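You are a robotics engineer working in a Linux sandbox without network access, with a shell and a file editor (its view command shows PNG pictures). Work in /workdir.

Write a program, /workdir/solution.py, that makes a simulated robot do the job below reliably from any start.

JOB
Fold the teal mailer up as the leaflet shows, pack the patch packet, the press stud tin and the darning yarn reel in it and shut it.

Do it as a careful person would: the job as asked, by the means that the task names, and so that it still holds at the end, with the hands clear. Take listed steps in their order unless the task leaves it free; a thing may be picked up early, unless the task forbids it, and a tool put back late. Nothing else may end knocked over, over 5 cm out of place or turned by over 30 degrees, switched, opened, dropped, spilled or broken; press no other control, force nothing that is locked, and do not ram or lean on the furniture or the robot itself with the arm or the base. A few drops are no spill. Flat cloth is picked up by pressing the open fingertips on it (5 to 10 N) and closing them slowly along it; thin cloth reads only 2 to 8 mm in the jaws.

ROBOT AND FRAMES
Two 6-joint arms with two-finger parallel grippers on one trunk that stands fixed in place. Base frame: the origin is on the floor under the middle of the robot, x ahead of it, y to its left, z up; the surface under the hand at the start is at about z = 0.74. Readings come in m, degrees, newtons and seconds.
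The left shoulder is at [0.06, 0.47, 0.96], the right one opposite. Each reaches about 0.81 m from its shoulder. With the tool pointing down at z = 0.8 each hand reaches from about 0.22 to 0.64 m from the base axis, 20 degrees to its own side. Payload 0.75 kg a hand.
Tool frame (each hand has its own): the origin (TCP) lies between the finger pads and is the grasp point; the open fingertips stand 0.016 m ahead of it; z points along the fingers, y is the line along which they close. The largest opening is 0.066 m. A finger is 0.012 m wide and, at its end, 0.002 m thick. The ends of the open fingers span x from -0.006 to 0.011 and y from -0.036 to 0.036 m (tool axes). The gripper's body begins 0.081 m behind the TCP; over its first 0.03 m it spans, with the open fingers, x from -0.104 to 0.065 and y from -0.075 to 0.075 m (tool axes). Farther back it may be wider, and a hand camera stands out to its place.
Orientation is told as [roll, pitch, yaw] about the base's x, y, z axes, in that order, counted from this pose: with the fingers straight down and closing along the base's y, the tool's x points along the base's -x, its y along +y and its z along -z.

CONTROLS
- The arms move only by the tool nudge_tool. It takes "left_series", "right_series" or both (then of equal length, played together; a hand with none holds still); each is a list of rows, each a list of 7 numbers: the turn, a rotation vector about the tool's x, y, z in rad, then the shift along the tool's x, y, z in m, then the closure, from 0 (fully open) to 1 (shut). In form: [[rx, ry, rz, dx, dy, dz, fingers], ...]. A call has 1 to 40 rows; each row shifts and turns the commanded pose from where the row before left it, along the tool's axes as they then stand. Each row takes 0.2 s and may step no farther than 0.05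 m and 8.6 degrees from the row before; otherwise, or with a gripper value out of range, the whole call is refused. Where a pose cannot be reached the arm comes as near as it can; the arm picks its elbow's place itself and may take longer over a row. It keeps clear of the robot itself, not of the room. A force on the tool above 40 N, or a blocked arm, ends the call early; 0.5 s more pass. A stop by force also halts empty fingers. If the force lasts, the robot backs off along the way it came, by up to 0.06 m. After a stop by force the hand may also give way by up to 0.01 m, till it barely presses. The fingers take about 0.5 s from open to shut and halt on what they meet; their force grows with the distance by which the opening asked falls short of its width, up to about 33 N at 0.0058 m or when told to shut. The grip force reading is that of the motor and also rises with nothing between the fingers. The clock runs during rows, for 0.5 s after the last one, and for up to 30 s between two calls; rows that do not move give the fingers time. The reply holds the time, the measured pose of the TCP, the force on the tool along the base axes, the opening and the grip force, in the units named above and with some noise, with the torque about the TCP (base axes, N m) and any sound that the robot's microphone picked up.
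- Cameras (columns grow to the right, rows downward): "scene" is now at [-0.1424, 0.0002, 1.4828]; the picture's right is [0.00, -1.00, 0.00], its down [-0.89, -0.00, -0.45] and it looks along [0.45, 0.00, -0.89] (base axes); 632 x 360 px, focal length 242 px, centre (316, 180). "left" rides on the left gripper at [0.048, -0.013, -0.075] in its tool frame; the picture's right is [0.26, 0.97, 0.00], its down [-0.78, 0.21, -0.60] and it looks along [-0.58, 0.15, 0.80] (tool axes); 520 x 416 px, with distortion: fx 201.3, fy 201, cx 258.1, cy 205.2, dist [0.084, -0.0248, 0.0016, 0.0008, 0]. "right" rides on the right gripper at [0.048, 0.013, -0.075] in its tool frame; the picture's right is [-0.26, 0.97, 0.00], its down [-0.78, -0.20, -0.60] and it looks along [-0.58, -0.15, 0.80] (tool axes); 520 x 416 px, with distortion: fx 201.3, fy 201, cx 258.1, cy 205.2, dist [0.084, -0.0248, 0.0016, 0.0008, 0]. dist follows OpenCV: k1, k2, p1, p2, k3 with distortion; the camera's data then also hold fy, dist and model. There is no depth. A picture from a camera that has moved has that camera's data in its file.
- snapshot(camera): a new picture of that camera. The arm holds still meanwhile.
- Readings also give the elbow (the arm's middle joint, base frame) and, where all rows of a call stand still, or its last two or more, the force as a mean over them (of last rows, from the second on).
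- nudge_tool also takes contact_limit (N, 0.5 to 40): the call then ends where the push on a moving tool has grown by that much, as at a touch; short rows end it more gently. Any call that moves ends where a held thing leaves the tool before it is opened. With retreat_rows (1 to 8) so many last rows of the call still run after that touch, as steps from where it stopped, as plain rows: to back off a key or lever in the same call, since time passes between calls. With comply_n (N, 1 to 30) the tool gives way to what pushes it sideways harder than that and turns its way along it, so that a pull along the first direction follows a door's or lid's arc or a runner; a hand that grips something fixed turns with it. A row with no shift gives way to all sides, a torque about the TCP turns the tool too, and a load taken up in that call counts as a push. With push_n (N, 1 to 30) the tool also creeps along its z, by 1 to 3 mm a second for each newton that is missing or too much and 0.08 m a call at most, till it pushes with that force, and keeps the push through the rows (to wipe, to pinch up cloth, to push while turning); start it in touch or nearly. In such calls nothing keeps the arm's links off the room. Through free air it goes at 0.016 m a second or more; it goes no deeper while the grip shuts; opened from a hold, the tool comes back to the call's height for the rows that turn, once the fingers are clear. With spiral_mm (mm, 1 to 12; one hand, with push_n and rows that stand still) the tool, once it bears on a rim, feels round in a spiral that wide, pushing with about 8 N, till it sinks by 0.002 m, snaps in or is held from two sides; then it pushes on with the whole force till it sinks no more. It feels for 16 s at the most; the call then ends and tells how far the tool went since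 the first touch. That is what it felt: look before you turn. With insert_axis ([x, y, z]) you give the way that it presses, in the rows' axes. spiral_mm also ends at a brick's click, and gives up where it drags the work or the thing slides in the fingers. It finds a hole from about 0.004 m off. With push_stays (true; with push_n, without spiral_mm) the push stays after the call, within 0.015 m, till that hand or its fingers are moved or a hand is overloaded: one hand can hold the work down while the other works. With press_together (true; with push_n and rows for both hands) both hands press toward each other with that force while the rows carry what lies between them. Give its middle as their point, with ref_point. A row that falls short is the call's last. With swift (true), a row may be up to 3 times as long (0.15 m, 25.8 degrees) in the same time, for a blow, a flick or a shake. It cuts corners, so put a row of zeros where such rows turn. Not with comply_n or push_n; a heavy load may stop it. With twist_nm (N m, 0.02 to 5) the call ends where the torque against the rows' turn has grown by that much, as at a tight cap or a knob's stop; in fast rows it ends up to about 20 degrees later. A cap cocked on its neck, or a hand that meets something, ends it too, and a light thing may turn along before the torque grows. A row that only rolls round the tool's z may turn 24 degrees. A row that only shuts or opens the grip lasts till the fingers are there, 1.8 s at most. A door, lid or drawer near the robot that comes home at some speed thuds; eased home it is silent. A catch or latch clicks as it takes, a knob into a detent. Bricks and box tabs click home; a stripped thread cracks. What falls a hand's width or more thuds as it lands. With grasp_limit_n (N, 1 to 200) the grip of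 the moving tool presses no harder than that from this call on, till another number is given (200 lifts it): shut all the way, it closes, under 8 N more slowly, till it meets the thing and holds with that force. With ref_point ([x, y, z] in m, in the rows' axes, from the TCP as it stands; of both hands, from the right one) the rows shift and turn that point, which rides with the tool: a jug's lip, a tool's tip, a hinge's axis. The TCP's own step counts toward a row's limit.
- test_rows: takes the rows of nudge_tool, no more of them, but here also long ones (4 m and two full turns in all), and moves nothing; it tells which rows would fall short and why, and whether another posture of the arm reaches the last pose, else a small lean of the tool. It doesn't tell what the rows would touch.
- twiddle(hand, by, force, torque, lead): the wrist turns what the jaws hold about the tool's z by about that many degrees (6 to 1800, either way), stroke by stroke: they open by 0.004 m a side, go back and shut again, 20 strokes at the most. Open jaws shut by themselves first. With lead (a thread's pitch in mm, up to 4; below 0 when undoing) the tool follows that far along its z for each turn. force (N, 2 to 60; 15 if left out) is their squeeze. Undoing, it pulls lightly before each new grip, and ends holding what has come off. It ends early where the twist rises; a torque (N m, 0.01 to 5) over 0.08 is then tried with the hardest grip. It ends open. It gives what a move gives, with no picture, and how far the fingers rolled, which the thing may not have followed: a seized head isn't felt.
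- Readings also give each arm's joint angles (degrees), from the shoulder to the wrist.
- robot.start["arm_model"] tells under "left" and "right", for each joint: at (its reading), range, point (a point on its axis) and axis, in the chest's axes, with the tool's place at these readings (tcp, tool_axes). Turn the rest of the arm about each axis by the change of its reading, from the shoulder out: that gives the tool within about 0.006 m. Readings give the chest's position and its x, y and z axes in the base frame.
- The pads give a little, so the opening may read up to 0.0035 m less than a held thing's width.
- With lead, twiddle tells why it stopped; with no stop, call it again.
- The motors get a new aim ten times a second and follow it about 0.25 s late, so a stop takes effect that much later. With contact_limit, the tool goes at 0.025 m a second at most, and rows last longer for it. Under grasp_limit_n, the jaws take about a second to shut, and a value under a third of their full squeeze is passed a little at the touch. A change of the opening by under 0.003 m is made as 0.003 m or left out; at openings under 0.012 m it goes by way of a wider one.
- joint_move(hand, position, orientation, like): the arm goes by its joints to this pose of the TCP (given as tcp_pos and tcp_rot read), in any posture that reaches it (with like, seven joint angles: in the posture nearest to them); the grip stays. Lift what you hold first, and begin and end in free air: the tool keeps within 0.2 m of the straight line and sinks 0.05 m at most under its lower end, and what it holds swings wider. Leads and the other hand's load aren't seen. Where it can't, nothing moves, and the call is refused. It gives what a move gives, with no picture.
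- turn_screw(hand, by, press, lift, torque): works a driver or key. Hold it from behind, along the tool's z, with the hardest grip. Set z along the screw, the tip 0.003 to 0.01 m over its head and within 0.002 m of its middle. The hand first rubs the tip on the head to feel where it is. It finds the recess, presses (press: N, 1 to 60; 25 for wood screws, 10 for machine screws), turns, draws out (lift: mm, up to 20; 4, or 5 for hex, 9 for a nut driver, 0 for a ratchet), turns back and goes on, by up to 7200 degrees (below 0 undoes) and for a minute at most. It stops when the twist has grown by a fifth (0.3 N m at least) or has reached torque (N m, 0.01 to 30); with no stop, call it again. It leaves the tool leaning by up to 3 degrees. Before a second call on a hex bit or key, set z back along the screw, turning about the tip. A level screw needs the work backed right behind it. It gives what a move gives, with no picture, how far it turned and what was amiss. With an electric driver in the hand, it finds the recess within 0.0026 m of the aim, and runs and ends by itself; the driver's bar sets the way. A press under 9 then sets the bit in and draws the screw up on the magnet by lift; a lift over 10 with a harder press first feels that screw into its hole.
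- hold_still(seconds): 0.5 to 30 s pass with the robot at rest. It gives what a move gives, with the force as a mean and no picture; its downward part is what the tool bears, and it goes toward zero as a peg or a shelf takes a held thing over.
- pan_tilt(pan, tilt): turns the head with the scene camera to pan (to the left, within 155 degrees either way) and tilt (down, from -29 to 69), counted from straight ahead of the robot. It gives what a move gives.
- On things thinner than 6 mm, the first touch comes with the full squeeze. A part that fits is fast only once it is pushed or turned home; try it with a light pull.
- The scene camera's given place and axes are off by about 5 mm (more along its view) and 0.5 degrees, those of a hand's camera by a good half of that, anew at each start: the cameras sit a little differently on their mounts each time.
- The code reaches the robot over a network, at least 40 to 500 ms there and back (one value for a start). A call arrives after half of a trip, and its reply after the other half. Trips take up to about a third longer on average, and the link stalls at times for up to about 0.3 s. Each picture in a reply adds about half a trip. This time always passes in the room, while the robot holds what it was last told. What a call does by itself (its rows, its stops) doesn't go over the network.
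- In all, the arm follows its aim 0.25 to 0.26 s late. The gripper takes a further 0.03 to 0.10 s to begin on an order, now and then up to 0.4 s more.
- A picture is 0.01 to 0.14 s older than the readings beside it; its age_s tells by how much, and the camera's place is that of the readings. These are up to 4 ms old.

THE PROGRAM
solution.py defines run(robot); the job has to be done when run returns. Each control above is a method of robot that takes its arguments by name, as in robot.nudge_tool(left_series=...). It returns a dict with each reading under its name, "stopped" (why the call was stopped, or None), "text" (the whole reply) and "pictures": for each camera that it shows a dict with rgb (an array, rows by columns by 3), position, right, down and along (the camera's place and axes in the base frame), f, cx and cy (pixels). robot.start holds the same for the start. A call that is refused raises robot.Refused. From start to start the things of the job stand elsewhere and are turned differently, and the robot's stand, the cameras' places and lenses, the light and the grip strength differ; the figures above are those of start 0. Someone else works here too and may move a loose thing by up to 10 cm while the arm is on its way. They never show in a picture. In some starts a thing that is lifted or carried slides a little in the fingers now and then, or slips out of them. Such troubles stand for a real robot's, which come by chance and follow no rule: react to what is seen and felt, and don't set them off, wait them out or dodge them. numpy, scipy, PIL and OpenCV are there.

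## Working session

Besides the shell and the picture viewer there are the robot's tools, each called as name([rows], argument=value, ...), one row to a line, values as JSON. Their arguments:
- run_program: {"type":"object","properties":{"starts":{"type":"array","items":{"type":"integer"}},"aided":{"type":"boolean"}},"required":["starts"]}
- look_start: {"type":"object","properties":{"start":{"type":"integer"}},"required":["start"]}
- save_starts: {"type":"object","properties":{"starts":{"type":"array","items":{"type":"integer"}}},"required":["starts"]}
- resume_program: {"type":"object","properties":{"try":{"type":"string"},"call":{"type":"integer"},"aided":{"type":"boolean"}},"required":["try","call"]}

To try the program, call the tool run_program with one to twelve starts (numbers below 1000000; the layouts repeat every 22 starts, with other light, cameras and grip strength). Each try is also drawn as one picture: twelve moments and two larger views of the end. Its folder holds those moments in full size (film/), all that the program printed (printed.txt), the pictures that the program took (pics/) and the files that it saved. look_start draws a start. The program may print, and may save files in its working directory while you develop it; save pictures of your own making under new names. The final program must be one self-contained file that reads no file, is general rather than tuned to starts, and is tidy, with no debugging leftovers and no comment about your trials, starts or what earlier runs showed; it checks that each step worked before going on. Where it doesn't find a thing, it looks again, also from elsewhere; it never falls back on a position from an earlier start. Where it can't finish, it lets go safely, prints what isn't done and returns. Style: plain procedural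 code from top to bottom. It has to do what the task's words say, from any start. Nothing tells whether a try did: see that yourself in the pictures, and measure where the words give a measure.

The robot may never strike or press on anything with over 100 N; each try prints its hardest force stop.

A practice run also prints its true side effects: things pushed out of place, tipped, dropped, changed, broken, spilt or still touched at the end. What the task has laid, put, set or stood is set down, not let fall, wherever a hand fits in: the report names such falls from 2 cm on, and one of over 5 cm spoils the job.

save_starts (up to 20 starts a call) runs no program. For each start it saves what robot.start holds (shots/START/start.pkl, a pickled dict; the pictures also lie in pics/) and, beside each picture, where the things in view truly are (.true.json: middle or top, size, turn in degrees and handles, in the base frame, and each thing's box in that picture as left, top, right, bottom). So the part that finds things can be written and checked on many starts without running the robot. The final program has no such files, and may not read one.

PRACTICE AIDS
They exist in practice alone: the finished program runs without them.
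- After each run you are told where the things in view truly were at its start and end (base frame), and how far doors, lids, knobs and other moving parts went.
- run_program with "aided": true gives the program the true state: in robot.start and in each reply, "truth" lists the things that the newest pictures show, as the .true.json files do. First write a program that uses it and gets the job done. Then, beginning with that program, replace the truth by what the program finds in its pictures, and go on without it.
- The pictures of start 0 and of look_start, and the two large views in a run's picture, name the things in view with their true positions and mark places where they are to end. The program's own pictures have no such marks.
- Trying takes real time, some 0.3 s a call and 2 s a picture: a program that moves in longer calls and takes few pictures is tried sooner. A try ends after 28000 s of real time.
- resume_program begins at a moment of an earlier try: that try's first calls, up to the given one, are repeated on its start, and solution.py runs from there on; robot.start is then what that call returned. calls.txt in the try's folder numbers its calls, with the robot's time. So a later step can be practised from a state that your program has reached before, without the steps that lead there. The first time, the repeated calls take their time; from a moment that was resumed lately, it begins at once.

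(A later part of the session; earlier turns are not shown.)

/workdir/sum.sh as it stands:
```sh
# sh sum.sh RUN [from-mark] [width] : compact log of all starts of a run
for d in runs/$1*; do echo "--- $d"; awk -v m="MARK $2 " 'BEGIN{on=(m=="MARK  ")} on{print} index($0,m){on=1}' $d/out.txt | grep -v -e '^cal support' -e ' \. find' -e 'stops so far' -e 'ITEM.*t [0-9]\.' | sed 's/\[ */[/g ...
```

run_program(starts=[4,6,13,0,7,14], aided=true)

```text
start 4: the program ran to its end; ended at 722 s after 433 calls; force stops 0; side effects: none; picture: runs/044_start4/film.png
truly, at the start (base frame, m): teal mailer middle [0.355, -0.039, 0.741], turned -57.0 degrees; patch packet middle [0.396, 0.232, 0.749], turned -19.0 degrees; teal mailer inside top [0.359, -0.037, 0.743], turned -57.0 degrees; press stud tin middle [0.302, -0.26, 0.75], turned -53.0 degrees; darning yarn reel middle [0.446, -0.346, 0.755], turned -65.0 degrees; teal mailer right inner wall middle [0.457, -0.196, 0.741], turned to 0.0 degrees (shut 90.0, open 0.0); teal mailer right front ear middle [0.349, -0.179, 0.741], turned to -0.0 degrees (shut 90.0, open 0.0); teal mailer right wall top middle [0.44, -0.169, 0.741], turned to 0.0 degrees (shut 90.0, open 0.0); teal mailer right outer wall middle [0.422, -0.142, 0.741], turned to -0.0 degrees (shut 90.0, open 0.0); teal mailer left outer wall middle [0.289, 0.063, 0.741], turned to -0.0 degrees (shut 90.0, open 0.0); teal mailer left wall top middle [0.271, 0.09, 0.741], turned to 0.0 degrees (shut 90.0, open 0.0); teal mailer right back ear middle [0.486, -0.09, 0.741], turned to 0.0 degrees (shut 90.0, open 0.0); teal mailer left inner wall middle [0.254, 0.117, 0.741], turned to 0.0 degrees (shut 90.0, open 0.0); teal mailer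 left front ear middle [0.225, 0.011, 0.741], turned to -0.0 degrees (shut 90.0, open 0.0); teal mailer left back ear middle [0.362, 0.1, 0.741], turned to 0.0 degrees (shut 90.0, open 0.0); teal mailer front wall middle [0.286, -0.085, 0.741], turned to 0.0 degrees (shut 90.0, open 0.0)
truly, at the end (base frame, m): teal mailer middle [0.6, 0.058, 0.741], turned -58.0 degrees; press stud tin middle [0.638, 0.031, 0.753], turned 82.0 degrees; darning yarn reel middle [0.581, 0.039, 0.758], turned 1.0 degrees; teal mailer tuck flap middle [0.557, 0.031, 0.853], turned to 67.5 degrees (shut 90.0, open 0.0); teal mailer front wall middle [0.554, 0.03, 0.77], turned to 90.5 degrees (shut 90.0, open 0.0); teal mailer lid middle [0.61, 0.064, 0.832], turned to 50.7 degrees (shut 90.0, open 0.0); teal mailer right lid wing middle [0.641, -0.011, 0.816], turned to 93.5 degrees (shut 90.0, open 0.0); teal mailer right wall top middle [0.647, -0.019, 0.799], turned to 92.0 degrees (shut 90.0, open 0.0); teal mailer right inner wall middle [0.645, -0.016, 0.771], turned to 87.3 degrees (shut 90.0, open 0.0); teal mailer right outer wall middle [0.649, -0.022, 0.771], turned to 89.5 degrees (shut 90.0, open 0.0); teal mailer left outer wall middle [0.55, 0.137, 0.771], turned to 89.5 degrees (shut 90.0, open 0.0); teal mailer back wall middle [0.645, 0.086, 0.771], turned to 90.4 degrees (shut 90.0, open 0.0); mailer leaflet middle [0.816, -0.089, 0.873], turned -91.0 degrees
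truly, parts that move: teal mailer right inner wall turns from 90 (shut) to 0 (open) degrees: 0 at the start, 0 to 109.9 on the way, 87.3 at the end; teal mailer right front ear turns from 90 (shut) to 0 (open) degrees: -0 at the start, -0.9 to 162.8 on the way, 89.5 at the end; teal mailer right wall top turns from 90 (shut) to 0 (open) degrees: 0 at the start, 0 to 94.9 on the way, 92 at the end; teal mailer right outer wall turns from 90 (shut) to 0 (open) degrees: -0 at the start, -1.3 to 90 on the way, 89.5 at the end; teal mailer left outer wall turns from 90 (shut) to 0 (open) degrees: -0 at the start, -1.3 to 90.2 on the way, 89.5 at the end; teal mailer left wall top turns from 90 (shut) to 0 (open) degrees: 0 at the start, 0 to 98.9 on the way, 91 at the end; teal mailer right back ear turns from 90 (shut) to 0 (open) degrees: 0 at the start, -27.8 to 162.7 on the way, 89.5 at the end; teal mailer left inner wall turns from 90 (shut) to 0 (open) degrees: 0 at the start, 0 to 100.2 on the way, 88.2 at the end

start 6: the program ran to its end; ended at 530 s after 333 calls; force stops 0; side effects: none; picture: runs/044_start6/film.png
truly, at the start (base frame, m): teal mailer middle [0.371, -0.022, 0.741], turned -92.0 degrees; patch packet middle [0.523, 0.274, 0.749], turned 18.0 degrees; teal mailer inside top [0.375, -0.022, 0.743], turned -92.0 degrees; press stud tin middle [0.378, -0.311, 0.75], turned -125.0 degrees; darning yarn reel middle [0.505, -0.221, 0.755], turned -123.0 degrees; teal mailer right front ear middle [0.286, -0.133, 0.741], turned to -0.0 degrees (shut 90.0, open 0.0); teal mailer right outer wall middle [0.367, -0.144, 0.741], turned to -0.0 degrees (shut 90.0, open 0.0); teal mailer right wall top middle [0.367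, -0.176, 0.741], turned to 0.0 degrees (shut 90.0, open 0.0); teal mailer right inner wall middle [0.366, -0.208, 0.741], turned to 0.0 degrees (shut 90.0, open 0.0); teal mailer left outer wall middle [0.375, 0.101, 0.741], turned to -0.0 degrees (shut 90.0, open 0.0); teal mailer left front ear middle [0.293, 0.094, 0.741], turned to -0.0 degrees (shut 90.0, open 0.0); teal mailer left wall top middle [0.376, 0.133, 0.741], turned to 0.0 degrees (shut 90.0, open 0.0); teal mailer right back ear middle [0.449, -0.138, 0.741], turned to 0.0 degrees (shut 90.0, open 0.0); teal mailer front wall middle [0.288, -0.019, 0.741], turned to 0.0 degrees (shut 90.0, open 0.0); teal mailer left inner wall middle [0.377, 0.165, 0.741], turned to 0.0 degrees (shut 90.0, open 0.0); teal mailer left back ear middle [0.456, 0.09, 0.741], turned to 0.0 degrees (shut 90.0, open 0.0)
truly, at the end (base frame, m): teal mailer middle [0.381, 0.0, 0.741], turned -90.0 degrees; press stud tin middle [0.399, -0.038, 0.753], turned -81.0 degrees; darning yarn reel middle [0.359, -0.005, 0.758], turned -124.0 degrees; teal mailer right wall top middle [0.38, -0.091, 0.799], turned to 91.0 degrees (shut 90.0, open 0.0); teal mailer left wall top middle [0.382, 0.09, 0.8], turned to 88.2 degrees (shut 90.0, open 0.0); teal mailer right outer wall middle [0.38, -0.094, 0.771], turned to 89.5 degrees (shut 90.0, open 0.0); teal mailer left outer wall middle [0.382, 0.093, 0.771], turned to 89.5 degrees (shut 90.0, open 0.0); teal mailer right inner wall middle [0.381, -0.087, 0.771], turned to 88.3 degrees (shut 90.0, open 0.0); teal mailer right lid wing middle [0.382, -0.081, 0.777], turned to 94.6 degrees (shut 90.0, open 0.0); teal mailer left inner wall middle [0.382, 0.086, 0.771], turned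 to 91.1 degrees (shut 90.0, open 0.0); teal mailer lid middle [0.382, 0.0, 0.798], turned to 91.0 degrees (shut 90.0, open 0.0); teal mailer tuck flap middle [0.33, 0.0, 0.771], turned to 88.5 degrees (shut 90.0, open 0.0); teal mailer front wall middle [0.327, 0.0, 0.77], turned to 89.5 degrees (shut 90.0, open 0.0); teal mailer back wall middle [0.435, -0.001, 0.771], turned to 90.4 degrees (shut 90.0, open 0.0)
truly, parts that move: teal mailer right front ear turns from 90 (shut) to 0 (open) degrees: -0 at the start, -1 to 165.8 on the way, 89.5 at the end; teal mailer right outer wall turns from 90 (shut) to 0 (open) degrees: -0 at the start, -1.2 to 90 on the way, 89.5 at the end; teal mailer right wall top turns from 90 (shut) to 0 (open) degrees: 0 at the start, 0 to 95.4 on the way, 91 at the end; teal mailer right inner wall turns from 90 (shut) to 0 (open) degrees: 0 at the start, 0 to 109.8 on the way, 88.3 at the end; teal mailer left outer wall turns from 90 (shut) to 0 (open) degrees: -0 at the start, -1.2 to 90.3 on the way, 89.5 at the end; teal mailer left front ear turns from 90 (shut) to 0 (open) degrees: -0 at the start, -0 to 164.8 on the way, 89.5 at the end; teal mailer left wall top turns from 90 (shut) to 0 (open) degrees: 0 at the start, 0 to 98.8 on the way, 88.2 at the end; teal mailer right back ear turns from 90 (shut) to 0 (open) degrees: 0 at the start, -28.7 to 162.5 on the way, 89.5 at the end

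start 13: the program ran to its end; ended at 774 s after 430 calls; force stops 1, the hardest at 40 N; side effects: none; picture: runs/044_start13/film.png
truly, at the start (base frame, m): teal mailer middle [0.388, -0.088, 0.741], turned -116.0 degrees; patch packet middle [0.32, 0.172, 0.749], turned -24.0 degrees; teal mailer inside top [0.392, -0.09, 0.743], turned -116.0 degrees; press stud tin middle [0.386, -0.326, 0.75], turned -91.0 degrees; darning yarn reel middle [0.466, -0.327, 0.755], turned -108.0 degrees; teal mailer left front ear middle [0.365, 0.05, 0.741], turned to -0.0 degrees (shut 90.0, open 0.0); teal mailer front wall middle [0.314, -0.051, 0.741], turned to 0.0 degrees (shut 90.0, open 0.0); teal mailer right lid wing middle [0.491, -0.253, 0.741], turned to 0.0 degrees (shut 90.0, open 0.0); teal mailer right back ear middle [0.412, -0.226, 0.741], turned to 0.0 degrees (shut 90.0, open 0.0); teal mailer left outer wall middle [0.442, 0.022, 0.741], turned to -0.0 degrees (shut 90.0, open 0.0); teal mailer right inner wall middle [0.306, -0.255, 0.741], turned to 0.0 degrees (shut 90.0, open 0.0); teal mailer left wall top middle [0.456, 0.051, 0.741], turned to 0.0 degrees (shut 90.0, open 0.0); teal mailer right wall top middle [0.32, -0.227, 0.741], turned to 0.0 degrees (shut 90.0, open 0.0); teal mailer right front ear middle [0.265, -0.154, 0.741], turned to -0.0 degrees (shut 90.0, open 0.0); teal mailer left inner wall middle [0.47, 0.08, 0.741], turned to 0.0 degrees (shut 90.0, open 0.0); teal mailer right outer wall middle [0.334, -0.198, 0.741], turned to -0.0 degrees (shut 90.0, open 0.0)
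truly, at the end (base frame, m): teal mailer middle [0.612, -0.003, 0.741], turned -79.0 degrees; patch packet middle [0.597, 0.055, 0.752], turned -168.0 degrees; press stud tin middle [0.594, -0.06, 0.753], turned -53.0 degrees; darning yarn reel middle [0.575, 0.003, 0.758], turned -71.0 degrees; teal mailer left lid wing middle [0.597, 0.076, 0.819], turned to 95.0 degrees (shut 90.0, open 0.0); teal mailer left wall top middle [0.595, 0.086, 0.799], turned to 94.6 degrees (shut 90.0, open 0.0); teal mailer left outer wall middle [0.594, 0.089, 0.771], turned to 89.6 degrees (shut 90.0, open 0.0); teal mailer tuck flap middle [0.566, -0.012, 0.858], turned to 68.3 degrees (shut 90.0, open 0.0); teal mailer left inner wall middle [0.595, 0.082, 0.77], turned to 84.6 degrees (shut 90.0, open 0.0); teal mailer right lid wing middle [0.628, -0.082, 0.819], turned to 94.3 degrees (shut 90.0, open 0.0); teal mailer right wall top middle [0.629, -0.091, 0.799], turned to 92.0 degrees (shut 90.0, open 0.0); teal mailer right outer wall middle [0.63, -0.095, 0.771], turned to 89.5 degrees (shut 90.0, open 0.0); teal mailer right inner wall middle [0.629, -0.088, 0.771], turned to 87.2 degrees (shut 90.0, open 0.0); teal mailer front wall middle [0.559, -0.013, 0.77], turned to 90.5 degrees (shut 90.0, open 0.0); teal mailer lid middle [0.626, 0.0, 0.834], turned to 48.0 degrees (shut 90.0, open 0.0)
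truly, parts that move: teal mailer left front ear turns from 90 (shut) to 0 (open) degrees: -0 at the start, -0 to 164 on the way, 89.5 at the end; teal mailer front wall turns from 90 (shut) to 0 (open) degrees: 0 at the start, -3.3 to 91.3 on the way, 90.5 at the end; teal mailer right lid wing turns from 90 (shut) to 0 (open) degrees: 0 at the start, 0 to 163.3 on the way, 94.3 at the end; teal mailer right back ear turns from 90 (shut) to 0 (open) degrees: 0 at the start, -25.3 to 165.2 on the way, 89.5 at the end; teal mailer left outer wall turns from 90 (shut) to 0 (open) degrees: -0 at the start, -1.2 to 90.3 on the way, 89.6 at the end; teal mailer right inner wall turns from 90 (shut) to 0 (open) degrees: 0 at the start, 0 to 110.7 on the way, 87.2 at the end; teal mailer left wall top turns from 90 (shut) to 0 (open) degrees: 0 at the start, -0.1 to 98.9 on the way, 94.6 at the end; teal mailer right wall top turns from 90 (shut) to 0 (open) degrees: 0 at the start, 0 to 93.3 on the way, 92 at the end

start 0: the program ran to its end; ended at 719 s after 369 calls; force stops 1, the hardest at 40 N; side effects: mk box lid is still touched; mk box right side is still touched; mk box left side is still touched; picture: runs/044_start0/film.png
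truly, at the start (base frame, m): teal mailer middle [0.367, -0.061, 0.741], turned -109.0 degrees; patch packet middle [0.491, 0.206, 0.749], turned 33.0 degrees; teal mailer inside top [0.371, -0.063, 0.743], turned -109.0 degrees; press stud tin middle [0.392, -0.326, 0.75], turned -70.0 degrees; darning yarn reel middle [0.536, -0.29, 0.755], turned -91.0 degrees; teal mailer left front ear middle [0.326, 0.072, 0.741], turned to -0.0 degrees (shut 90.0, open 0.0); teal mailer left outer wall middle [0.406, 0.054, 0.741], turned to -0.0 degrees (shut 90.0, open 0.0); teal mailer front wall middle [0.289, -0.035, 0.741], turned to 0.0 degrees (shut 90.0, open 0.0); teal mailer left wall top middle [0.417, 0.085, 0.741], turned to 0.0 degrees (shut 90.0, open 0.0); teal mailer left inner wall middle [0.427, 0.115, 0.741], turned to 0.0 degrees (shut 90.0, open 0.0); teal mailer left back ear middle [0.481, 0.02, 0.741], turned to 0.0 degrees (shut 90.0, open 0.0); teal mailer right back ear middle [0.408, -0.195, 0.741], turned to 0.0 degrees (shut 90.0, open 0.0); teal mailer back wall middle [0.446, -0.088, 0.741], turned to -0.0 degrees (shut 90.0, open 0.0); teal mailer right inner wall middle [0.307, -0.238, 0.741], turned to 0.0 degrees (shut 90.0, open 0.0); teal mailer right lid wing middle [0.49, -0.212, 0.741], turned to 0.0 degrees (shut 90.0, open 0.0); teal mailer right wall top middle [0.317, -0.208, 0.741], turned to 0.0 degrees (shut 90.0, open 0.0)
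truly, at the end (base frame, m): teal mailer middle [0.249, 0.266, 0.754], turned -90.0 degrees; patch packet middle [0.229, 0.309, 0.756], turned 0.0 degrees; darning yarn reel middle [0.211, 0.265, 0.753], turned -91.0 degrees; teal mailer tuck flap middle [0.146, 0.266, 0.868], turned to -0.6 degrees (shut 90.0, open 0.0); teal mailer left lid wing middle [0.213, 0.345, 0.825], turned to 95.9 degrees (shut 90.0, open 0.0); teal mailer lid middle [0.22, 0.266, 0.845], turned to 44.8 degrees (shut 90.0, open 0.0); teal mailer left wall top middle [0.223, 0.356, 0.806], turned to 88.5 degrees (shut 90.0, open 0.0); teal mailer left outer wall middle [0.236, 0.359, 0.78], turned to 89.5 degrees (shut 90.0, open 0.0); teal mailer front wall middle [0.189, 0.266, 0.755], turned to 90.4 degrees (shut 90.0, open 0.0); teal mailer back wall middle [0.284, 0.266, 0.804], turned to 91.3 degrees (shut 90.0, open 0.0); teal mailer right lid wing middle [0.213, 0.183, 0.825], turned to 88.5 degrees (shut 90.0, open 0.0); teal mailer right wall top middle [0.223, 0.175, 0.806], turned to 87.1 degrees (shut 90.0, open 0.0); teal mailer right outer wall middle [0.236, 0.172, 0.78], turned to 89.5 degrees (shut 90.0, open 0.0)
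truly, parts that move: teal mailer left front ear turns from 90 (shut) to 0 (open) degrees: -0 at the start, -0 to 164.2 on the way, 89.5 at the end; teal mailer left outer wall turns from 90 (shut) to 0 (open) degrees: -0 at the start, -1.2 to 90.4 on the way, 89.5 at the end; teal mailer front wall turns from 90 (shut) to 0 (open) degrees: 0 at the start, -4 to 91.3 on the way, 90.4 at the end; teal mailer left wall top turns from 90 (shut) to 0 (open) degrees: 0 at the start, 0 to 98.8 on the way, 88.5 at the end; teal mailer left inner wall turns from 90 (shut) to 0 (open) degrees: 0 at the start, 0 to 100.4 on the way, 90.8 at the end; teal mailer left back ear turns from 90 (shut) to 0 (open) degrees: 0 at the start, -26.3 to 164.2 on the way, 90.1 at the end; teal mailer right back ear turns from 90 (shut) to 0 (open) degrees: 0 at the start, -26.3 to 162.5 on the way, 89.5 at the end; teal mailer back wall turns from 90 (shut) to 0 (open) degrees: -0 at the start, -0.7 to 147.2 on the way, 91.3 at the end

start 7: the program ran to its end; ended at 583 s after 370 calls; force stops 1, the hardest at 40 N; side effects: none; picture: runs/044_start7/film.png
truly, at the start (base frame, m): teal mailer middle [0.335, 0.022, 0.741], turned -109.0 degrees; patch packet middle [0.462, 0.277, 0.749], turned -20.0 degrees; teal mailer inside top [0.338, 0.021, 0.743], turned -109.0 degrees; press stud tin middle [0.37, -0.267, 0.75], turned -89.0 degrees; darning yarn reel middle [0.539, -0.222, 0.755], turned -57.0 degrees; teal mailer right wall top middle [0.284, -0.124, 0.741], turned to 0.0 degrees (shut 90.0, open 0.0); teal mailer right inner wall middle [0.273, -0.154, 0.741], turned to 0.0 degrees (shut 90.0, open 0.0); teal mailer right outer wall middle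 [0.294, -0.094, 0.741], turned to -0.0 degrees (shut 90.0, open 0.0); teal mailer right back ear middle [0.374, -0.112, 0.741], turned to 0.0 degrees (shut 90.0, open 0.0); teal mailer right front ear middle [0.22, -0.059, 0.741], turned to -0.0 degrees (shut 90.0, open 0.0); teal mailer right lid wing middle [0.457, -0.13, 0.741], turned to 0.0 degrees (shut 90.0, open 0.0); teal mailer back wall middle [0.413, -0.005, 0.741], turned to -0.0 degrees (shut 90.0, open 0.0); teal mailer lid middle [0.49, -0.032, 0.741], turned to -0.0 degrees (shut 90.0, open 0.0); teal mailer front wall middle [0.257, 0.049, 0.741], turned to 0.0 degrees (shut 90.0, open 0.0); teal mailer left front ear middle [0.295, 0.156, 0.741], turned to -0.0 degrees (shut 90.0, open 0.0); teal mailer left outer wall middle [0.375, 0.138, 0.741], turned to -0.0 degrees (shut 90.0, open 0.0)
truly, at the end (base frame, m): teal mailer middle [0.252, -0.164, 0.741], turned -104.0 degrees; patch packet middle [0.272, -0.123, 0.752], turned 164.0 degrees; teal mailer inside top [0.256, -0.165, 0.743], turned -104.0 degrees; press stud tin middle [0.255, -0.212, 0.753], turned -62.0 degrees; darning yarn reel middle [0.229, -0.158, 0.758], turned -73.0 degrees; teal mailer right wall top middle [0.23, -0.252, 0.8], turned to 88.6 degrees (shut 90.0, open 0.0); teal mailer right lid wing middle [0.262, -0.249, 0.852], turned to 94.8 degrees (shut 90.0, open 0.0); teal mailer right front ear middle [0.2, -0.244, 0.769], turned to 89.5 degrees (shut 90.0, open 0.0); teal mailer right outer wall middle [0.229, -0.255, 0.771], turned to 89.5 degrees (shut 90.0, open 0.0); teal mailer right inner wall middle [0.23, -0.248, 0.771], turned to 90.7 degrees (shut 90.0, open 0.0); teal mailer front wall middle [0.2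, -0.151, 0.77], turned to 90.6 degrees (shut 90.0, open 0.0); teal mailer lid middle [0.302, -0.177, 0.852], turned to 1.0 degrees (shut 90.0, open 0.0); teal mailer tuck flap middle [0.3, -0.176, 0.93], turned to -0.1 degrees (shut 90.0, open 0.0); teal mailer back wall middle [0.304, -0.177, 0.771], turned to 90.7 degrees (shut 90.0, open 0.0); teal mailer left lid wing middle [0.302, -0.093, 0.852], turned to 92.3 degrees (shut 90.0, open 0.0); teal mailer left wall top middle [0.274, -0.077, 0.799], turned to 94.2 degrees (shut 90.0, open 0.0)
truly, parts that move: teal mailer right wall top turns from 90 (shut) to 0 (open) degrees: 0 at the start, 0 to 94.2 on the way, 88.6 at the end; teal mailer right inner wall turns from 90 (shut) to 0 (open) degrees: 0 at the start, 0 to 106.7 on the way, 90.7 at the end; teal mailer right outer wall turns from 90 (shut) to 0 (open) degrees: -0 at the start, -1.2 to 90.3 on the way, 89.5 at the end; teal mailer right back ear turns from 90 (shut) to 0 (open) degrees: 0 at the start, -27.8 to 162.9 on the way, 89.5 at the end; teal mailer right front ear turns from 90 (shut) to 0 (open) degrees: -0 at the start, -1.4 to 165.9 on the way, 89.5 at the end; teal mailer right lid wing turns from 90 (shut) to 0 (open) degrees: 0 at the start, 0 to 163.2 on the way, 94.8 at the end; teal mailer back wall turns from 90 (shut) to 0 (open) degrees: -0 at the start, -0.4 to 148.1 on the way, 90.7 at the end; teal mailer lid turns from 90 (shut) to 0 (open) degrees: -0 at the start, -1.7 to 13.6 on the way, 1 at the end

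start 14: the program ran to its end; ended at 675 s after 406 calls; force stops 0; side effects: mk patches broken; picture: runs/044_start14/film.png
truly, at the start (base frame, m): teal mailer middle [0.319, -0.002, 0.741], turned -103.0 degrees; patch packet middle [0.366, 0.281, 0.749], turned -36.0 degrees; teal mailer inside top [0.323, -0.003, 0.743], turned -103.0 degrees; press stud tin middle [0.385, -0.347, 0.75], turned -53.0 degrees; darning yarn reel middle [0.54, -0.263, 0.755], turned -99.0 degrees; teal mailer front wall middle [0.239, 0.017, 0.741], turned to -0.0 degrees (shut 90.0, open 0.0); teal mailer left front ear middle [0.266, 0.127, 0.741], turned to -0.0 degrees (shut 90.0, open 0.0); teal mailer left outer wall middle [0.347, 0.117, 0.741], turned to -0.0 degrees (shut 90.0, open 0.0); teal mailer right back ear middle [0.372, -0.132, 0.741], turned to 0.0 degrees (shut 90.0, open 0.0); teal mailer right lid wing middle [0.456, -0.141, 0.741], turned to 0.0 degrees (shut 90.0, open 0.0); teal mailer right inner wall middle [0.276, -0.184, 0.741], turned to 0.0 degrees (shut 90.0, open 0.0); teal mailer left wall top middle [0.355, 0.148, 0.741], turned to 0.0 degrees (shut 90.0, open 0.0); teal mailer back wall middle [0.4, -0.022, 0.741], turned to -0.0 degrees (shut 90.0, open 0.0); teal mailer right wall top middle [0.283, -0.153, 0.741], turned to 0.0 degrees (shut 90.0, open 0.0); teal mailer left back ear middle [0.425, 0.089, 0.741], turned to 0.0 degrees (shut 90.0, open 0.0); teal mailer right front ear middle [0.213, -0.094, 0.741], turned to -0.0 degrees (shut 90.0, open 0.0)
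truly, at the end (base frame, m): teal mailer middle [0.596, 0.003, 0.741], turned -66.0 degrees; patch packet middle [0.575, 0.043, 0.752], turned -147.0 degrees; teal mailer inside top [0.6, 0.005, 0.743], turned -66.0 degrees; press stud tin middle [0.625, -0.035, 0.753], turned 14.0 degrees; darning yarn reel middle [0.569, -0.023, 0.758], turned -57.0 degrees; teal mailer left lid wing middle [0.568, 0.078, 0.83], turned to 95.2 degrees (shut 90.0, open 0.0); teal mailer left outer wall middle [0.557, 0.088, 0.771], turned to 89.5 degrees (shut 90.0, open 0.0); teal mailer tuck flap middle [0.566, -0.011, 0.878], turned to 64.9 degrees (shut 90.0, open 0.0); teal mailer right lid wing middle [0.635, -0.069, 0.83], turned to 91.1 degrees (shut 90.0, open 0.0); teal mailer front wall middle [0.547, -0.019, 0.77], turned to 90.2 degrees (shut 90.0, open 0.0); teal mailer right wall top middle [0.633, -0.079, 0.8], turned to 89.3 degrees (shut 90.0, open 0.0); teal mailer lid middle [0.617, 0.013, 0.842], turned to 36.9 degrees (shut 90.0, open 0.0); teal mailer right outer wall middle [0.635, -0.082, 0.771], turned to 89.5 degrees (shut 90.0, open 0.0); teal mailer right inner wall middle [0.632, -0.076, 0.771], turned to 90.0 degrees (shut 90.0, open 0.0)
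truly, parts that move: teal mailer front wall turns from 90 (shut) to 0 (open) degrees: -0 at the start, -3.7 to 90.8 on the way, 90.2 at the end; teal mailer left front ear turns from 90 (shut) to 0 (open) degrees: -0 at the start, -0 to 163.9 on the way, 89.5 at the end; teal mailer left outer wall turns from 90 (shut) to 0 (open) degrees: -0 at the start, -1.2 to 90.4 on the way, 89.5 at the end; teal mailer right back ear turns from 90 (shut) to 0 (open) degrees: 0 at the start, -27.8 to 162.4 on the way, 89.5 at the end; teal mailer right lid wing turns from 90 (shut) to 0 (open) degrees: 0 at the start, 0 to 163.7 on the way, 91.1 at the end; teal mailer right inner wall turns from 90 (shut) to 0 (open) degrees: 0 at the start, 0 to 110.1 on the way, 90 at the end; teal mailer left wall top turns from 90 (shut) to 0 (open) degrees: 0 at the start, 0 to 98.9 on the way, 93.2 at the end; teal mailer back wall turns from 90 (shut) to 0 (open) degrees: -0 at the start, -0.6 to 148.1 on the way, 89.6 at the end
```

```bash
cd /workdir && sh key.sh 044
```

```text
044_start0 flips:0 [cal] slide... [both] b143/9 b145/11 b146/11 b147/10 b125/12 [walls] b87/3 e13.7 [lbe] b84/0 e14.5 [lfe] b83/0 e13.8 [rbe] b85/0 e14.5 [rfe] b85/0 gap:8.5:8.7 b85 t75/0 click:2 [rwall] b88/0 gap:8.7:8.9 b88 t0/0 click:2 [lwall] b90/0 in0.98 [packet] b90/2 in1.0 [tin] in1.0 [reel] [creased] w157,92 l0 t0 [wings] 
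  !!>> stopped in row 12 (left hand): the held thing left the tool; the commanded pose is now the measured one
  
  !!>> left hand out of reach, approached as far as the arm can: row 1 (row 1: the arm would meet the robot's body
  
  !!>> stopped in row 2 (left hand): the force on the tool passed its limit at 40 N (the readings are from after t
  
  !!Trouble: a move was cut short
  [trouble] 
  !!>> left hand out of reach, approached as far as the arm can: row 10 (row 10: the arm would meet the robot's bo
  
  !!Trouble: a move was cut short
  [trouble] 
  !!>> left hand out of reach, approached as far as the arm can: row 9 (row 9: the arm would meet the robot's body
  
  !!Trouble: a move was cut short
  [trouble] 
  !!>> left hand out of reach, approached as far as the arm can: row 9 (row 9: the arm would meet the robot's body
  
  !!Trouble: a move was cut short
  [trouble] 
  !!NOT DONE tuck
 
044_start13 flips:0 [cal] slide... [both] b143/11 b145/10 b146/10 b147/10 b125/12 [walls] b86/2 e14.6 [lbe] b84/0 e14.4 [lfe] b83/0 e12.6 [rbe] b85/0 e14.6 [rfe] b85/0 gap:8.6:8.6 b85 t79/0 click:2 [rwall] b88/0 gap:8.6:8.6 b88 t92/0 click:2 [lwall] b89/0 in0.96 [packet] in1.0 [tin] in1.0 [reel] [creased] w96,95 l0 t0 [wings] b90/0 l2 t55 [tuck] l18 t117 l48 t112 l60 t100 
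  !!>> stopped in row 2 (left hand): the force on the tool passed its limit at 40 N (the readings are from after t
  
  !!Trouble: a move was cut short
  [trouble] l40 t68 l66 t68 l75 t68 l84 t61 [entered] l50 t68 
  !!Trouble: the lid does not stay shut
  [trouble] l50 t63 
  !!Trouble: the lid does not stay shut
  [trouble] l50 t68 
  !!Trouble: the lid does not stay shut
  [trouble] l48 t68 
  !!Trouble: the lid does not stay shut
  [trouble] 
  !!NOT DONE shut
 
044_start14 flips:0 [cal] slide.. [both] b144/10 b146/10 b147/8 b148/8 b127/10 [walls] b87/2 e14.1 [lbe] b84/0 e14.4 [lfe] b83/0 e14.4 [rbe] b85/0 e13.8 [rfe] b84/0 gap:8.4:8.4 b85 t71/0 click:2 [rwall] b88/0 gap:8.7:8.7 b88 t90/0 click:2 [lwall] b89/0 in0.86 [packet] in1.0 [tin] in1.0 [reel] [creased] w96,92 l0 t0 [wings] b90/0 l0 t53 [tuck] l22 t115 l53 t103 l62 t84 l71 t76 [entered] l37 t65 
  !!Trouble: the lid does not stay shut
  [trouble] l41 t66 
  !!Trouble: the lid does not stay shut
  [trouble] l41 t66 
  !!Trouble: the lid does not stay shut
  [trouble] l37 t65 
  !!Trouble: the lid does not stay shut
  [trouble] 
  !!NOT DONE shut
 
044_start4 flips:1 [cal] slide... [both] b143/9 b146/10 b147/10 b148/8 b128/9 [walls] b87/0 e14.4 [lbe] b85/0 e13.9 [lfe] b84/0 e14.4 [rbe] b85/0 e14.2 [rfe] b85/0 gap:8.6:8.6 b85 t72/0 click:2 [rwall] b88/0 gap:8.5:8.5 b88 t92/0 click:2 [lwall] b89/0 in1.0 [packet] in1.0 [tin] 
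  !!Trouble: the darning yarn reel is not in sight
  [trouble] in1.0 [reel] [creased] w95,94 l0 t0 [wings] b90/0 l0 t54 [tuck] l19 t115 l51 t104 l59 t98 l61 t100 [entered] l51 t66 
  !!Trouble: the lid does not stay shut
  [trouble] l51 t67 
  !!Trouble: the lid does not stay shut
  [trouble] l51 t68 
  !!Trouble: the lid does not stay shut
  [trouble] 
  !!>> right hand out of reach, approached as far as the arm can: row 19 (row 19: the arm would meet the other arm
  
  !!. REFUSED it found no way there; nothing moved
  
  !!. REFUSED it found no way there; nothing moved
  
  !!Trouble: a move was cut short
  [trouble] 
  !!NOT DONE shut
 
044_start6 flips:0 [cal] slide... [both] b144/9 b146/8 b148/8 b148/8 b129/9 [walls] b88/0 e14.0 [lbe] b86/0 e14.5 [lfe] b85/0 e14.3 [rbe] b85/0 e14.3 [rfe] b85/0 gap:9.0:8.8 b86 t80/0 click:2 [rwall] b88/0 gap:8.8:8.8 b88 t91/0 click:2 [lwall] b89/0 in1.0 [packet] in1.0 [tin] in1.0 [reel] [creased] w95,95 l0 t0 [wings] l0 t53 [tuck] l16 t122 
  !!>> stopped in row 2 (left hand): the held thing left the tool; the commanded pose is now the measured one
  l47 t120 l57 t115 l68 t114 [entered] l91 t88 [shut t529.4]
044_start7 flips:0 [cal] slide..... [both] b144/10 b146/10 b147/9 b148/8 b129/10 [walls] b88/0 e12.4 [lbe] b84/0 e14.3 [lfe] b83/0 e13.3 [rbe] b85/0 e14.9 [rfe] b85/0 gap:8.7:9.0 b87 t80/0 click:2 [rwall] b88/0 gap:8.7:8.7 b88 t0/0 click:2 [lwall] b89/0 in0.71 [packet] in1.0 [tin] in1.0 [reel] [creased] w93,107 l0 t0 [wings] 
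  !!>> right hand out of reach, approached as far as the arm can: row 2 (row 2: the arm would meet the robot's bod
  
  !!>> stopped in row 3 (right hand): the force on the tool passed its limit at 40 N (the readings are from after 
  
  !!Trouble: a move was cut short
  [trouble] 
  !!>> right hand out of reach, approached as far as the arm can: row 15 (row 15: the arm would meet the robot's b
  
  !!Trouble: a move was cut short
  [trouble] 
  !!>> right hand out of reach, approached as far as the arm can: row 15 (row 15: the arm would meet the robot's b
  
  !!Trouble: a move was cut short
  [trouble] 
  !!>> right hand out of reach, approached as far as the arm can: row 15 (row 15: the arm would meet the robot's b
  
  !!Trouble: a move was cut short
  [trouble] 
  !!NOT DONE tuck
 
```

```bash
cd /workdir && for n in 0 7; do sh sum.sh 044_start$n reel 260 | sed 's/front=9. back=[89]. //; s/[LR]top=.. //g; s/[LR]inner=..?* //g; s/[LR]top[+-][0-9]* //g; s/[LR]inner[+-][0-9]* //g' | head -18; done
```

```text
--- runs/044_start0
#70 centre_tray t571 p [12.7 368.7 0.2] r [0.4 0.1 2.9] lid=2 ERR [0 1.9 -0.2] [-0.5 -0.1 -0.1] n 229
#71 pinch<crease_wings t577 p [12.6 368.6 0.2] r [0.3 0.1 2.8] lid=2 ERR [0 0.4 0.3] [-0.4 0.1 0.1] n 446
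#72 pinch<crease_wings t583 p [12.5 370.3 0.3] r [0.3 0.1 2.7] lid=2 ERR [-0.1 -0.1 1.6] [-0.5 0.1 0.1] n 376
#73 (crease_wings) t592 p [14.2 371.6 1.4] r [-1.2 0 3.9] lid=3 | L dp [-1 1 1] dr [0 0 0] err [1 0 0] F [-16 -8 2] | R dp [1 1 2] dr [0 0 0] err [0 2 0] F [13 -6 4]
#74 (crease_wings) t599 p [14 372.7 0.2] r [0.3 0 4.2] | L dp [-1 1 0] dr [0 0 0] err [1 -1 0] F [-18 -7 1] | R dp [1 1 2] dr [0 1 0] err [-1 3 0] F [10 -5 4]
#75 (crease_wings) t606 p [13.2 371.6 0.3] r [0 0 3.9] lid=2 | L dp [-1 1 1] dr [0 0 0] err [0 -2 0] F [8 7 -4] | R dp [3 1 2] dr [0 0 0] err [-3 1 0] F [12 -5 2]
#76 crease_wings t612 p [13.9 371.1 0.2] r [-0.1 0 3.1] Lwing=59 Rwing=61 ERR [0.2 1.7 -0.4] [0.3 0 0.1] n 362
== MARK creased t 612.7
#77 (squeeze_wings) t622 p [14.9 373 0.1] r [0 0 3.5] front=91? back=90 Lwing=127 Rwing=128 
 ITEM patch packet [-36 380.3 12 ] 3.0 0 t 629.7
 ITEM press stud tin [37.2 398.7 13 ] -23.0 0 t 629.7
 ITEM darning yarn reel [11.8 359.9 18 ] -75.0 0 t 629.7
#78 (squeeze_wings) t629 p [6.7 373.7 0.1] r [0.1 0 3.2] front=91? back=90 Lwing=164 Rwing=157 
 ITEM patch packet [-156.1 369.3 18 ] -46.0 2 t 633.3
 ITEM press stud tin [-87.5 321.7 17 ] -66.0 2 t 633.3
 ITEM darning yarn reel [-128.5 318.1 22 ] -116.0 2 t 633.3
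#79 squeeze_wings t633 p [-135.3 334.6 5 ] r [1.5 1.6 -47.7] Lwing=157 Rwing=92 ERR [0.4 1.8 -4.7] [-1.7 -0.7 -0.3] Lwing-62 Rwing+4 n 188
--- runs/044_start7
#70 centre_tray t459 p [4.7 369 0 ] r [0.6 -0.1 1.6] front=89 back=89 ERR [0 1.5 0 ] [-0.6 0.1 0.1] n 229
#71 pinch<crease_wings t464 p [4.5 368.9 0.1] r [0.3 -0.1 1.6] front=89 back=89 ERR [0.1 0.5 0.4] [-0.5 0 0.1] n 421
#72 pinch<crease_wings t470 p [5.2 371.2 0.3] r [0.3 0 1.8] ERR [0 0 1.8] [-0.5 -0.1 -0.1] n 374
 ITEM press stud tin [39.4 398 13 ] -42.0 0 t 476.6
 ITEM darning yarn reel [13.4 360 18 ] -54.0 0 t 476.6
#73 (crease_wings) t476 p [6 374 0.3] r [0.2 0 2.6] | L dp [-1 1 1] dr [0 0 0] err [0 0 0] F [-14 -8 2] | R dp [1 1 2] dr [0 0 0] err [-1 2 0] F [15 -6 1]
#74 (crease_wings) t482 p [5.2 374.2 0.2] r [0.4 -0.1 2.5] front=89 back=90 | L dp [-2 2 1] dr [0 -1 0] err [1 0 0] F [-16 -7 3] | R dp [1 2 2] dr [0 0 0] err [-2 2 0] F [10 -2 1]
#75 (crease_wings) t488 p [4.7 373.1 0.1] r [0.1 -0.1 2 ] front=89 back=90 | L dp [-1 2 1] dr [0 0 0] err [0 -1 0] F [9 9 -4] | R dp [2 1 1] dr [0 0 0] err [-3 0 0] F [15 -7 0]
#76 crease_wings t493 p [5.2 373.9 0 ] r [0.1 -0.1 1.7] Lwing=59 Rwing=59 ERR [-0.1 1.4 -0.3] [0.1 0.2 0 ] n 390
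== MARK creased t 493.4
#77 (squeeze_wings) t501 p [4.9 376.8 0 ] r [0.4 -0.1 1.4] front=90? back=90 Lwing=125 Rwing=126 
 ITEM patch packet [-30.6 382.1 12 ] -178.0 0 t 507.9
 ITEM press stud tin [42.4 400 13 ] -42.0 0 t 507.9
 ITEM darning yarn reel [16.4 362 18 ] -54.0 0 t 507.9
#78 (squeeze_wings) t507 p [9.2 376.3 0.2] r [0.1 0 2 ] front=90? back=90 Lwing=159 Rwing=163 
 ITEM patch packet [43.4 394 14 ] -179.0 2 t 510.1
 ITEM press stud tin [121.4 410.9 17 ] -43.0 2 t 510.1
```

```bash
cd /workdir && for n in 6 4 14; do sh sum.sh 044_start$n wings 260 | sed 's/front=9. back=[89]. //; s/[LR]top=..?* //g; s/[LR]inner=..?* //g; s/[LR]top[+-][0-9]* //g; s/[LR]inner[+-][0-9]* //g' | head -20; done
```

```text
--- runs/044_start6
#73 centre_tray t467 p [0.6 373.5 0 ] r [0.3 0 1.5] Lwing=95 Rwing=95 ERR [0.3 2.2 0 ] [-0.3 0 0.2] n 167
#74 pinch<crease_tuck t476 p [0.6 373.6 0.1] r [0.2 0 1.3] Lwing=95 Rwing=95 ERR [0.6 1.5 0.2] [0 0.1 0 ] n 232
#75 pinch<crease_tuck t481 p [1.1 373.1 0 ] r [0 0 1.6] Lwing=95? Rwing=95 ERR [0.1 1.6 0.6] [0 0.1 -0.2] back+3 lid-4 n 207
 ITEM patch packet [-41.2 382.7 12 ] 3.0 0 t 489.8
 ITEM press stud tin [33.8 399.7 13 ] -79.0 0 t 489.8
 ITEM darning yarn reel [5.8 359.7 18 ] -122.0 0 t 489.8
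#76 (crease_tuck) t489 p [-0.9 378.3 0.1] r [0.3 0.1 2.3] lid=6 tuck=94 Lwing=95? Rwing=95 | L dp [2 1 1] dr [1 0 1] err [-1 -1 -1] F [-6 -2 7]
 ITEM press stud tin [34.8 387.7 13 ] -79.0 0 t 494.3
 ITEM darning yarn reel [6.8 346.7 18 ] -122.0 0 t 494.3
#77 crease_tuck t494 p [0.6 366.1 0.3] r [0.1 0.1 2.1] tuck=53 Lwing=95? Rwing=95 ERR [0.1 9.2 -0.2] [-0.1 0.1 -0.4] tuck-4 n 130
== MARK tuck t 494.3
 ITEM patch packet [-42.2 371.7 12 ] 3.0 0 t 504.9
#78 (tuck_in) t504 p [-0.1 367.8 0.3] r [0.2 0 1.9] lid=16 tuck=122 Lwing=95? Rwing=95 
 >> stopped in row 2 (left hand): the held thing left the tool; the commanded pose is now the measured one
#79 (tuck_in) t510 p [-1.4 371.4 0.1] r [0.3 0.1 3.2] lid=47 tuck=120 Lwing=95? Rwing=95 
#80 (tuck_in) t511 p [-1.1 371.7 0.2] r [0.2 0.1 3.2] lid=57 tuck=115 Lwing=95? Rwing=95 
#81 (tuck_in) t513 p [-1.1 372.6 0.2] r [0.3 0.1 3.4] lid=68 tuck=114 Lwing=95? Rwing=95 
== MARK entered t 513.1
 ITEM press stud tin [37.8 396.7 13 ] -81.0 0 t 516.0
--- runs/044_start4
#80 centre_tray t540 p [4 381.2 0 ] r [0.2 0 1.1] Lwing=95 Rwing=94 ERR [0.5 2.3 0.1] [-0.3 -0.1 0.1] n 179
#81 pinch<hold_front t550 p [4.1 381.4 -0.1] r [0.2 -0.1 1 ] Lwing=95? Rwing=94 ERR [-0.4 0.9 0.2] [-0.2 -0.1 0 ] n 299
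 ITEM patch packet [-39.6 393.4 12 ] -180.0 0 t 554.7
 ITEM press stud tin [37.4 404.5 13 ] 50.0 0 t 554.7
 ITEM darning yarn reel [6.4 367.5 18 ] -34.0 0 t 554.7
#82 pinch<hold_front t554 p [1.1 383.9 0.1] r [0.2 0 1 ] Lwing=95? Rwing=116 ERR [0.2 0.6 1 ] [-0.4 -0.2 -0.6] Rwing-19 n 158
 ITEM patch packet [-41.6 385.4 14 ] -180.0 1 t 557.4
 ITEM press stud tin [35.4 396.5 14 ] 50.0 1 t 557.4
 ITEM darning yarn reel [4.4 359.5 19 ] -34.0 1 t 557.4
#83 hold_front t557 p [-0.9 376.2 1.2] r [0.4 0.7 0.9] Lwing=95? Rwing=116 ERR [0.4 0.5 1.3] [-0.7 -0.3 -0.6] Rwing-19 n 117
 ITEM patch packet [-38.6 383.4 12 ] -179.0 0 t 565.3
 ITEM darning yarn reel [7.4 358.5 18 ] -33.0 0 t 565.3
#84 centre_tray t565 p [2.2 374.8 0 ] r [0.3 0 2.1] Lwing=95 Rwing=94 ERR [0.2 2.2 0 ] [-0.3 0 0 ] n 178
#85 pinch<crease_tuck t574 p [2.2 374.7 0.2] r [0.1 0.1 2.1] Lwing=95 Rwing=94 ERR [0.4 1.6 0.1] [0.1 0 0 ] n 225
#86 pinch<crease_tuck t578 p [2.2 374.6 0.2] r [0.1 0.1 2.2] Lwing=95 Rwing=94 ERR [0.4 1.2 0.3] [-0.4 -0.1 -0.2] n 215
 ITEM press stud tin [38.4 399.5 13 ] 53.0 0 t 586.8
#87 (crease_tuck) t586 p [3 378.4 0.3] r [0.2 0.1 3 ] lid=4 Lwing=95 Rwing=94 | L dp [1 1 1] dr [0 0 1] err [1 -2 -1] F [-10 -5 10]
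 ITEM press stud tin [37.4 390.5 13 ] 52.0 0 t 591.1
 ITEM darning yarn reel [7.5 351.5 18 ] -32.0 0 t 591.1
--- runs/044_start14
#75 centre_tray t489 p [4.9 380.3 0.1] r [0.1 0 1.8] Lwing=96 Rwing=92 ERR [-0.7 4.1 -0.2] [-0.2 0 0.6] n 174
#76 pinch<hold_front t499 p [4.8 380.4 0.1] r [0.1 -0.1 1.7] Lwing=96? Rwing=92 ERR [-0.7 1.5 0 ] [-0.3 0 0.1] n 288
 ITEM patch packet [-37.4 390.6 12 ] -177.0 0 t 503.8
 ITEM darning yarn reel [7.4 363.3 18 ] -81.0 0 t 503.8
#77 pinch<hold_front t503 p [1.4 382.6 0.2] r [0.2 0 1.7] Lwing=96? Rwing=115 ERR [1.1 0.9 1 ] [-0.7 -1.2 -0.8] Rwing-21 n 170
 ITEM patch packet [-39.5 383.6 16 ] -178.0 2 t 506.5
 ITEM press stud tin [33.6 398.2 15 ] -10.0 2 t 506.5
 ITEM darning yarn reel [4.4 356.4 21 ] -82.0 2 t 506.5
#78 hold_front t506 p [-1.8 375.3 2.8] r [0.1 1.7 0.8] Lwing=96? Rwing=116 ERR [1.9 0.5 0.5] [-1.1 -1.2 -1.6] Rwing-21 n 118
 ITEM patch packet [-35.5 381.6 12 ] -177.0 0 t 514.1
 ITEM press stud tin [38.6 397.2 13 ] -9.0 0 t 514.1
 ITEM darning yarn reel [9.4 354.3 18 ] -82.0 0 t 514.1
#79 centre_tray t514 p [4 373.7 0.2] r [0.3 0 1.7] Lwing=95 Rwing=92 ERR [-0.4 4.3 -0.2] [-0.3 0 0 ] n 172
#80 pinch<crease_tuck t523 p [4 373.8 0.3] r [0.1 0.1 1.6] Lwing=95 Rwing=92 ERR [-0.1 3.3 0 ] [0 0.1 0 ] n 248
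#81 pinch<crease_tuck t528 p [3.9 373.7 0.4] r [0 0.1 1.6] Lwing=95 Rwing=92 ERR [-0.1 3 0.1] [-0.4 0 -0.1] back+3 n 227
 ITEM patch packet [-36.5 386.6 12 ] -177.0 0 t 536.8
 ITEM press stud tin [38.6 402.2 13 ] -9.0 0 t 536.8
#82 (crease_tuck) t536 p [3.4 380.5 0.1] r [0.2 -0.1 1.7] lid=6 Lwing=95 Rwing=92 | L dp [1 1 0] dr [0 0 0] err [1 -2 -1] F [-9 -4 10]
 ITEM press stud tin [36.5 383.2 13 ] -10.0 0 t 540.9
```

```bash
cd /workdir && cat > s2.sh <<'EOF'
# sh s2.sh RUN mark lines [width]: log of the lid phase without the tray's settled creases
sh sum.sh $1 $2 400 | grep -v ITEM | sed 's/front=[89].?* back=[89].?* //; s/[LR]top=..?* //g; s/[LR]inner=..?* //g; s/[LR]top[+-][0-9]* //g; s/[LR]inner[+-][0-9]* //g' | head -$3 | cut -c1-${4:-220}
EOF
sh s2.sh 044_start4 tuck 9;  sh s2.sh 044_start14 tuck 9; sh s2.sh 044_start13 tuck 9; grep -h "crease_tuck t" runs/044_start{4,13,14}/out.txt | grep -v pinch | sed 's/  */ /g' | cut -c1-260
```

```text
--- runs/044_start4
#89 (tuck_in) t601 p [2.1 373.5 0.2] r [0.2 0 2.7] lid=19 tuck=115 Lwing=95? Rwing=94 
#90 (tuck_in) t605 p [2.3 378 0.2] r [0.2 0.1 4.1] lid=51 tuck=104 Lwing=95? Rwing=94 
#91 (tuck_in) t608 p [2.2 379.3 0.1] r [0.3 0 3.9] lid=59 tuck=98 Lwing=95? Rwing=94 
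#92 (tuck_in) t613 p [2.3 379.6 0.1] r [-0.1 0 3.4] lid=61 tuck=100 Lwing=95? Rwing=94 
== MARK entered t 613.3
#93 (press_lid) t616 p [2.5 381.6 0.3] r [0.3 0.1 1.9] lid=68 tuck=67 Lwing=95? Rwing=94 
#94 (press_lid) t623 p [2.4 383.4 0.1] r [0.4 0 0.3] lid=85 tuck=64 Lwing=95? Rwing=94 
#95 press_lid t629 p [2.1 386.5 0.2] r [0.3 0 0.1] lid=51 tuck=66 Lwing=95? Rwing=94 ERR [0 2.3 -0.1] [-0.4 0 0 ] lid-15 tuck+24 Rwing-4 n 148
--- runs/044_start14
#84 (tuck_in) t551 p [3.2 363.3 0.2] r [0.3 0 1.2] lid=22 tuck=115 Lwing=95? Rwing=92 
#85 (tuck_in) t555 p [2.9 369.3 0.2] r [0.2 0 1.9] lid=53 tuck=103 Lwing=95? Rwing=92 
#86 (tuck_in) t559 p [3.1 377.4 0.1] r [0.3 -0.1 2.7] lid=62 tuck=84 Lwing=95? Rwing=92 
#87 (tuck_in) t562 p [3.2 380.8 0.1] r [0.1 -0.1 3.1] lid=71 tuck=76 Lwing=95? Rwing=92 
== MARK entered t 562.7
#88 (press_lid) t565 p [3.8 381.7 0.3] r [0.3 0.1 2.4] lid=51 tuck=83 Lwing=95? Rwing=92 
#89 (press_lid) t572 p [3.2 383.3 0.2] r [0.1 0 0.8] lid=40 tuck=66 Lwing=95? Rwing=92 
#90 press_lid t579 p [3.1 381.8 0.2] r [0.1 -0.1 -0.7] lid=37 tuck=65 Lwing=95? Rwing=92 ERR [-0.8 4.4 -0.1] [-0.1 0.2 0.6] tuck+25 n 179
--- runs/044_start13
#84 (tuck_in) t599 p [1.2 373.4 0 ] r [0.2 -0.2 2.5] lid=18 tuck=117 Lwing=96? Rwing=95 
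#85 (tuck_in) t605 p [1.1 374 0.3] r [0.3 0.1 3.5] lid=48 tuck=112 Lwing=96? Rwing=95 
#86 (tuck_in) t610 p [0.7 379.1 0.2] r [0.2 0 3.2] lid=60 tuck=100 Lwing=96? Rwing=95 
 >> stopped in row 2 (left hand): the force on the tool passed its limit at 40 N (the readings are from after the stop); the commanded pose is now the measured one
Trouble: a move was cut short
#87 (attempt) t616 p [0.6 379.9 0.2] r [0.2 0 2.8] lid=60 tuck=103 Lwing=96? Rwing=95 
== MARK trouble t 616.9
#88 (tuck_in) t645 p [1.4 374.5 0.2] r [0.1 0 0.6] lid=40 tuck=68 Lwing=96? Rwing=95 
#88 crease_tuck t591 p [ 2.1 370.4 0.1] r [ 0.3 -0.1 2.8] front=90 back=91 tuck=54 Lwing=95 Rwing=94 Ltop=91 Rtop=92 Linner=88 Rinner=87 ERR [-0. 0.4 0.3] [-0.1 0.2 0. ] Ltop-5 Rtop-6 Linner+5 Rinner+6 n 241
#83 crease_tuck t588 p [ 3.2 370.6 0. ] r [ 0.2 -0. 2.5] front=90 back=91 lid=2 tuck=55 Lwing=96 Rwing=95 Ltop=95 Rtop=92 Linner=84 Rinner=87 ERR [0.4 0.2 0.3] [-0.2 0.1 0.1] Ltop-9 Rtop-6 Linner+9 Rinner+6 n 207
#83 crease_tuck t540 p [ 1.8 361.8 0.3] r [ 0.2 -0. 1.1] front=90 back=91 tuck=53 Lwing=95 Rwing=92 Ltop=94 Linner=86 ERR [-0.4 0. 0.1] [-0. 0.2 0.2] Ltop-8 Rtop-4 Linner+8 Rinner+4 n 199
```

```bash
cd /workdir && sh sum.sh 044_start14 "" 250 | grep -n -i -e packet | head -30; grep -n -i -e "broke" -e crush -e spoil -r runs/044_start14/*.txt | head; ls runs/044_start14; sh sum.sh 044_start4 tin 200 | head -3; grep -A12 "MARK tin" runs/044_start4/out.txt | grep find
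```

```text
5: patch packet gap 42.9 yaw 144.0
7: ITEM patch packet [-322.6 368 10 ] -36.0 1 t 91.5
78: patch packet gap 40.5 yaw 144.0
80: ITEM patch packet [-185.6 350.3 83 ] -178.0 0 t 372.5
82: ITEM patch packet [-35.5 382.6 12 ] -178.0 0 t 377.2
85: ITEM patch packet [-38.5 381.6 12 ] -180.0 0 t 382.1
87: in tray patch packet 0.86
88:== MARK packet t 382.1
96: ITEM patch packet [-33.5 377.6 12 ] -178.0 0 t 409.8
121: ITEM patch packet [-33.4 388.6 12 ] -177.0 0 t 489.3
128: ITEM patch packet [-37.4 390.6 12 ] -177.0 0 t 503.8
131: ITEM patch packet [-39.5 383.6 16 ] -178.0 2 t 506.5
135: ITEM patch packet [-35.5 381.6 12 ] -177.0 0 t 514.1
141: ITEM patch packet [-36.5 386.6 12 ] -177.0 0 t 536.8
148: ITEM patch packet [-36.5 368.6 12 ] -178.0 0 t 551.7
159: ITEM patch packet [-39.5 384.6 12 ] -178.0 0 t 572.5
169: ITEM patch packet [-71.9 499.8 12 ] -159.0 0 t 610.7
176: ITEM patch packet [-15.7 534.5 12 ] -155.0 0 t 626.6
181: ITEM patch packet [-55.5 562.7 12 ] -151.0 0 t 641.9
192: ITEM patch packet [-41.5 577.6 12 ] -147.0 0 t 674.5
calls.txt
film
film.png
log.pkl
out.txt
pics
printed.txt
res.pkl
solution.py
state.pkl
--- runs/044_start4
#63 centre_tray t435 p [3.1 367.7 0.1] r [0.4 0 0.7] front=90 back=89 Ltop=91 Rtop=92 Linner=88 Rinner=87 ERR [0.3 2.1 0 ] [-0.5 0 0.1] Ltop-5 Rtop-6 Linner+5 Rinner+6 n 221
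Trouble: the darning yarn reel is not in sight
   . find darning yarn reel 0 0.34 [300. 305.   0.] 0
   . find darning yarn reel 1 0.41 [336. 443.   0.] 0
   . find darning yarn reel 1 0.58 [342. 443.   0.] 0
   . find darning yarn reel 1 0.16 [380. 590.   0.] 0
   . find darning yarn reel 0 0.86 [342. 443.   0.] 0
   . find darning yarn reel 1 0.65 [342. 442.   0.] 0
```

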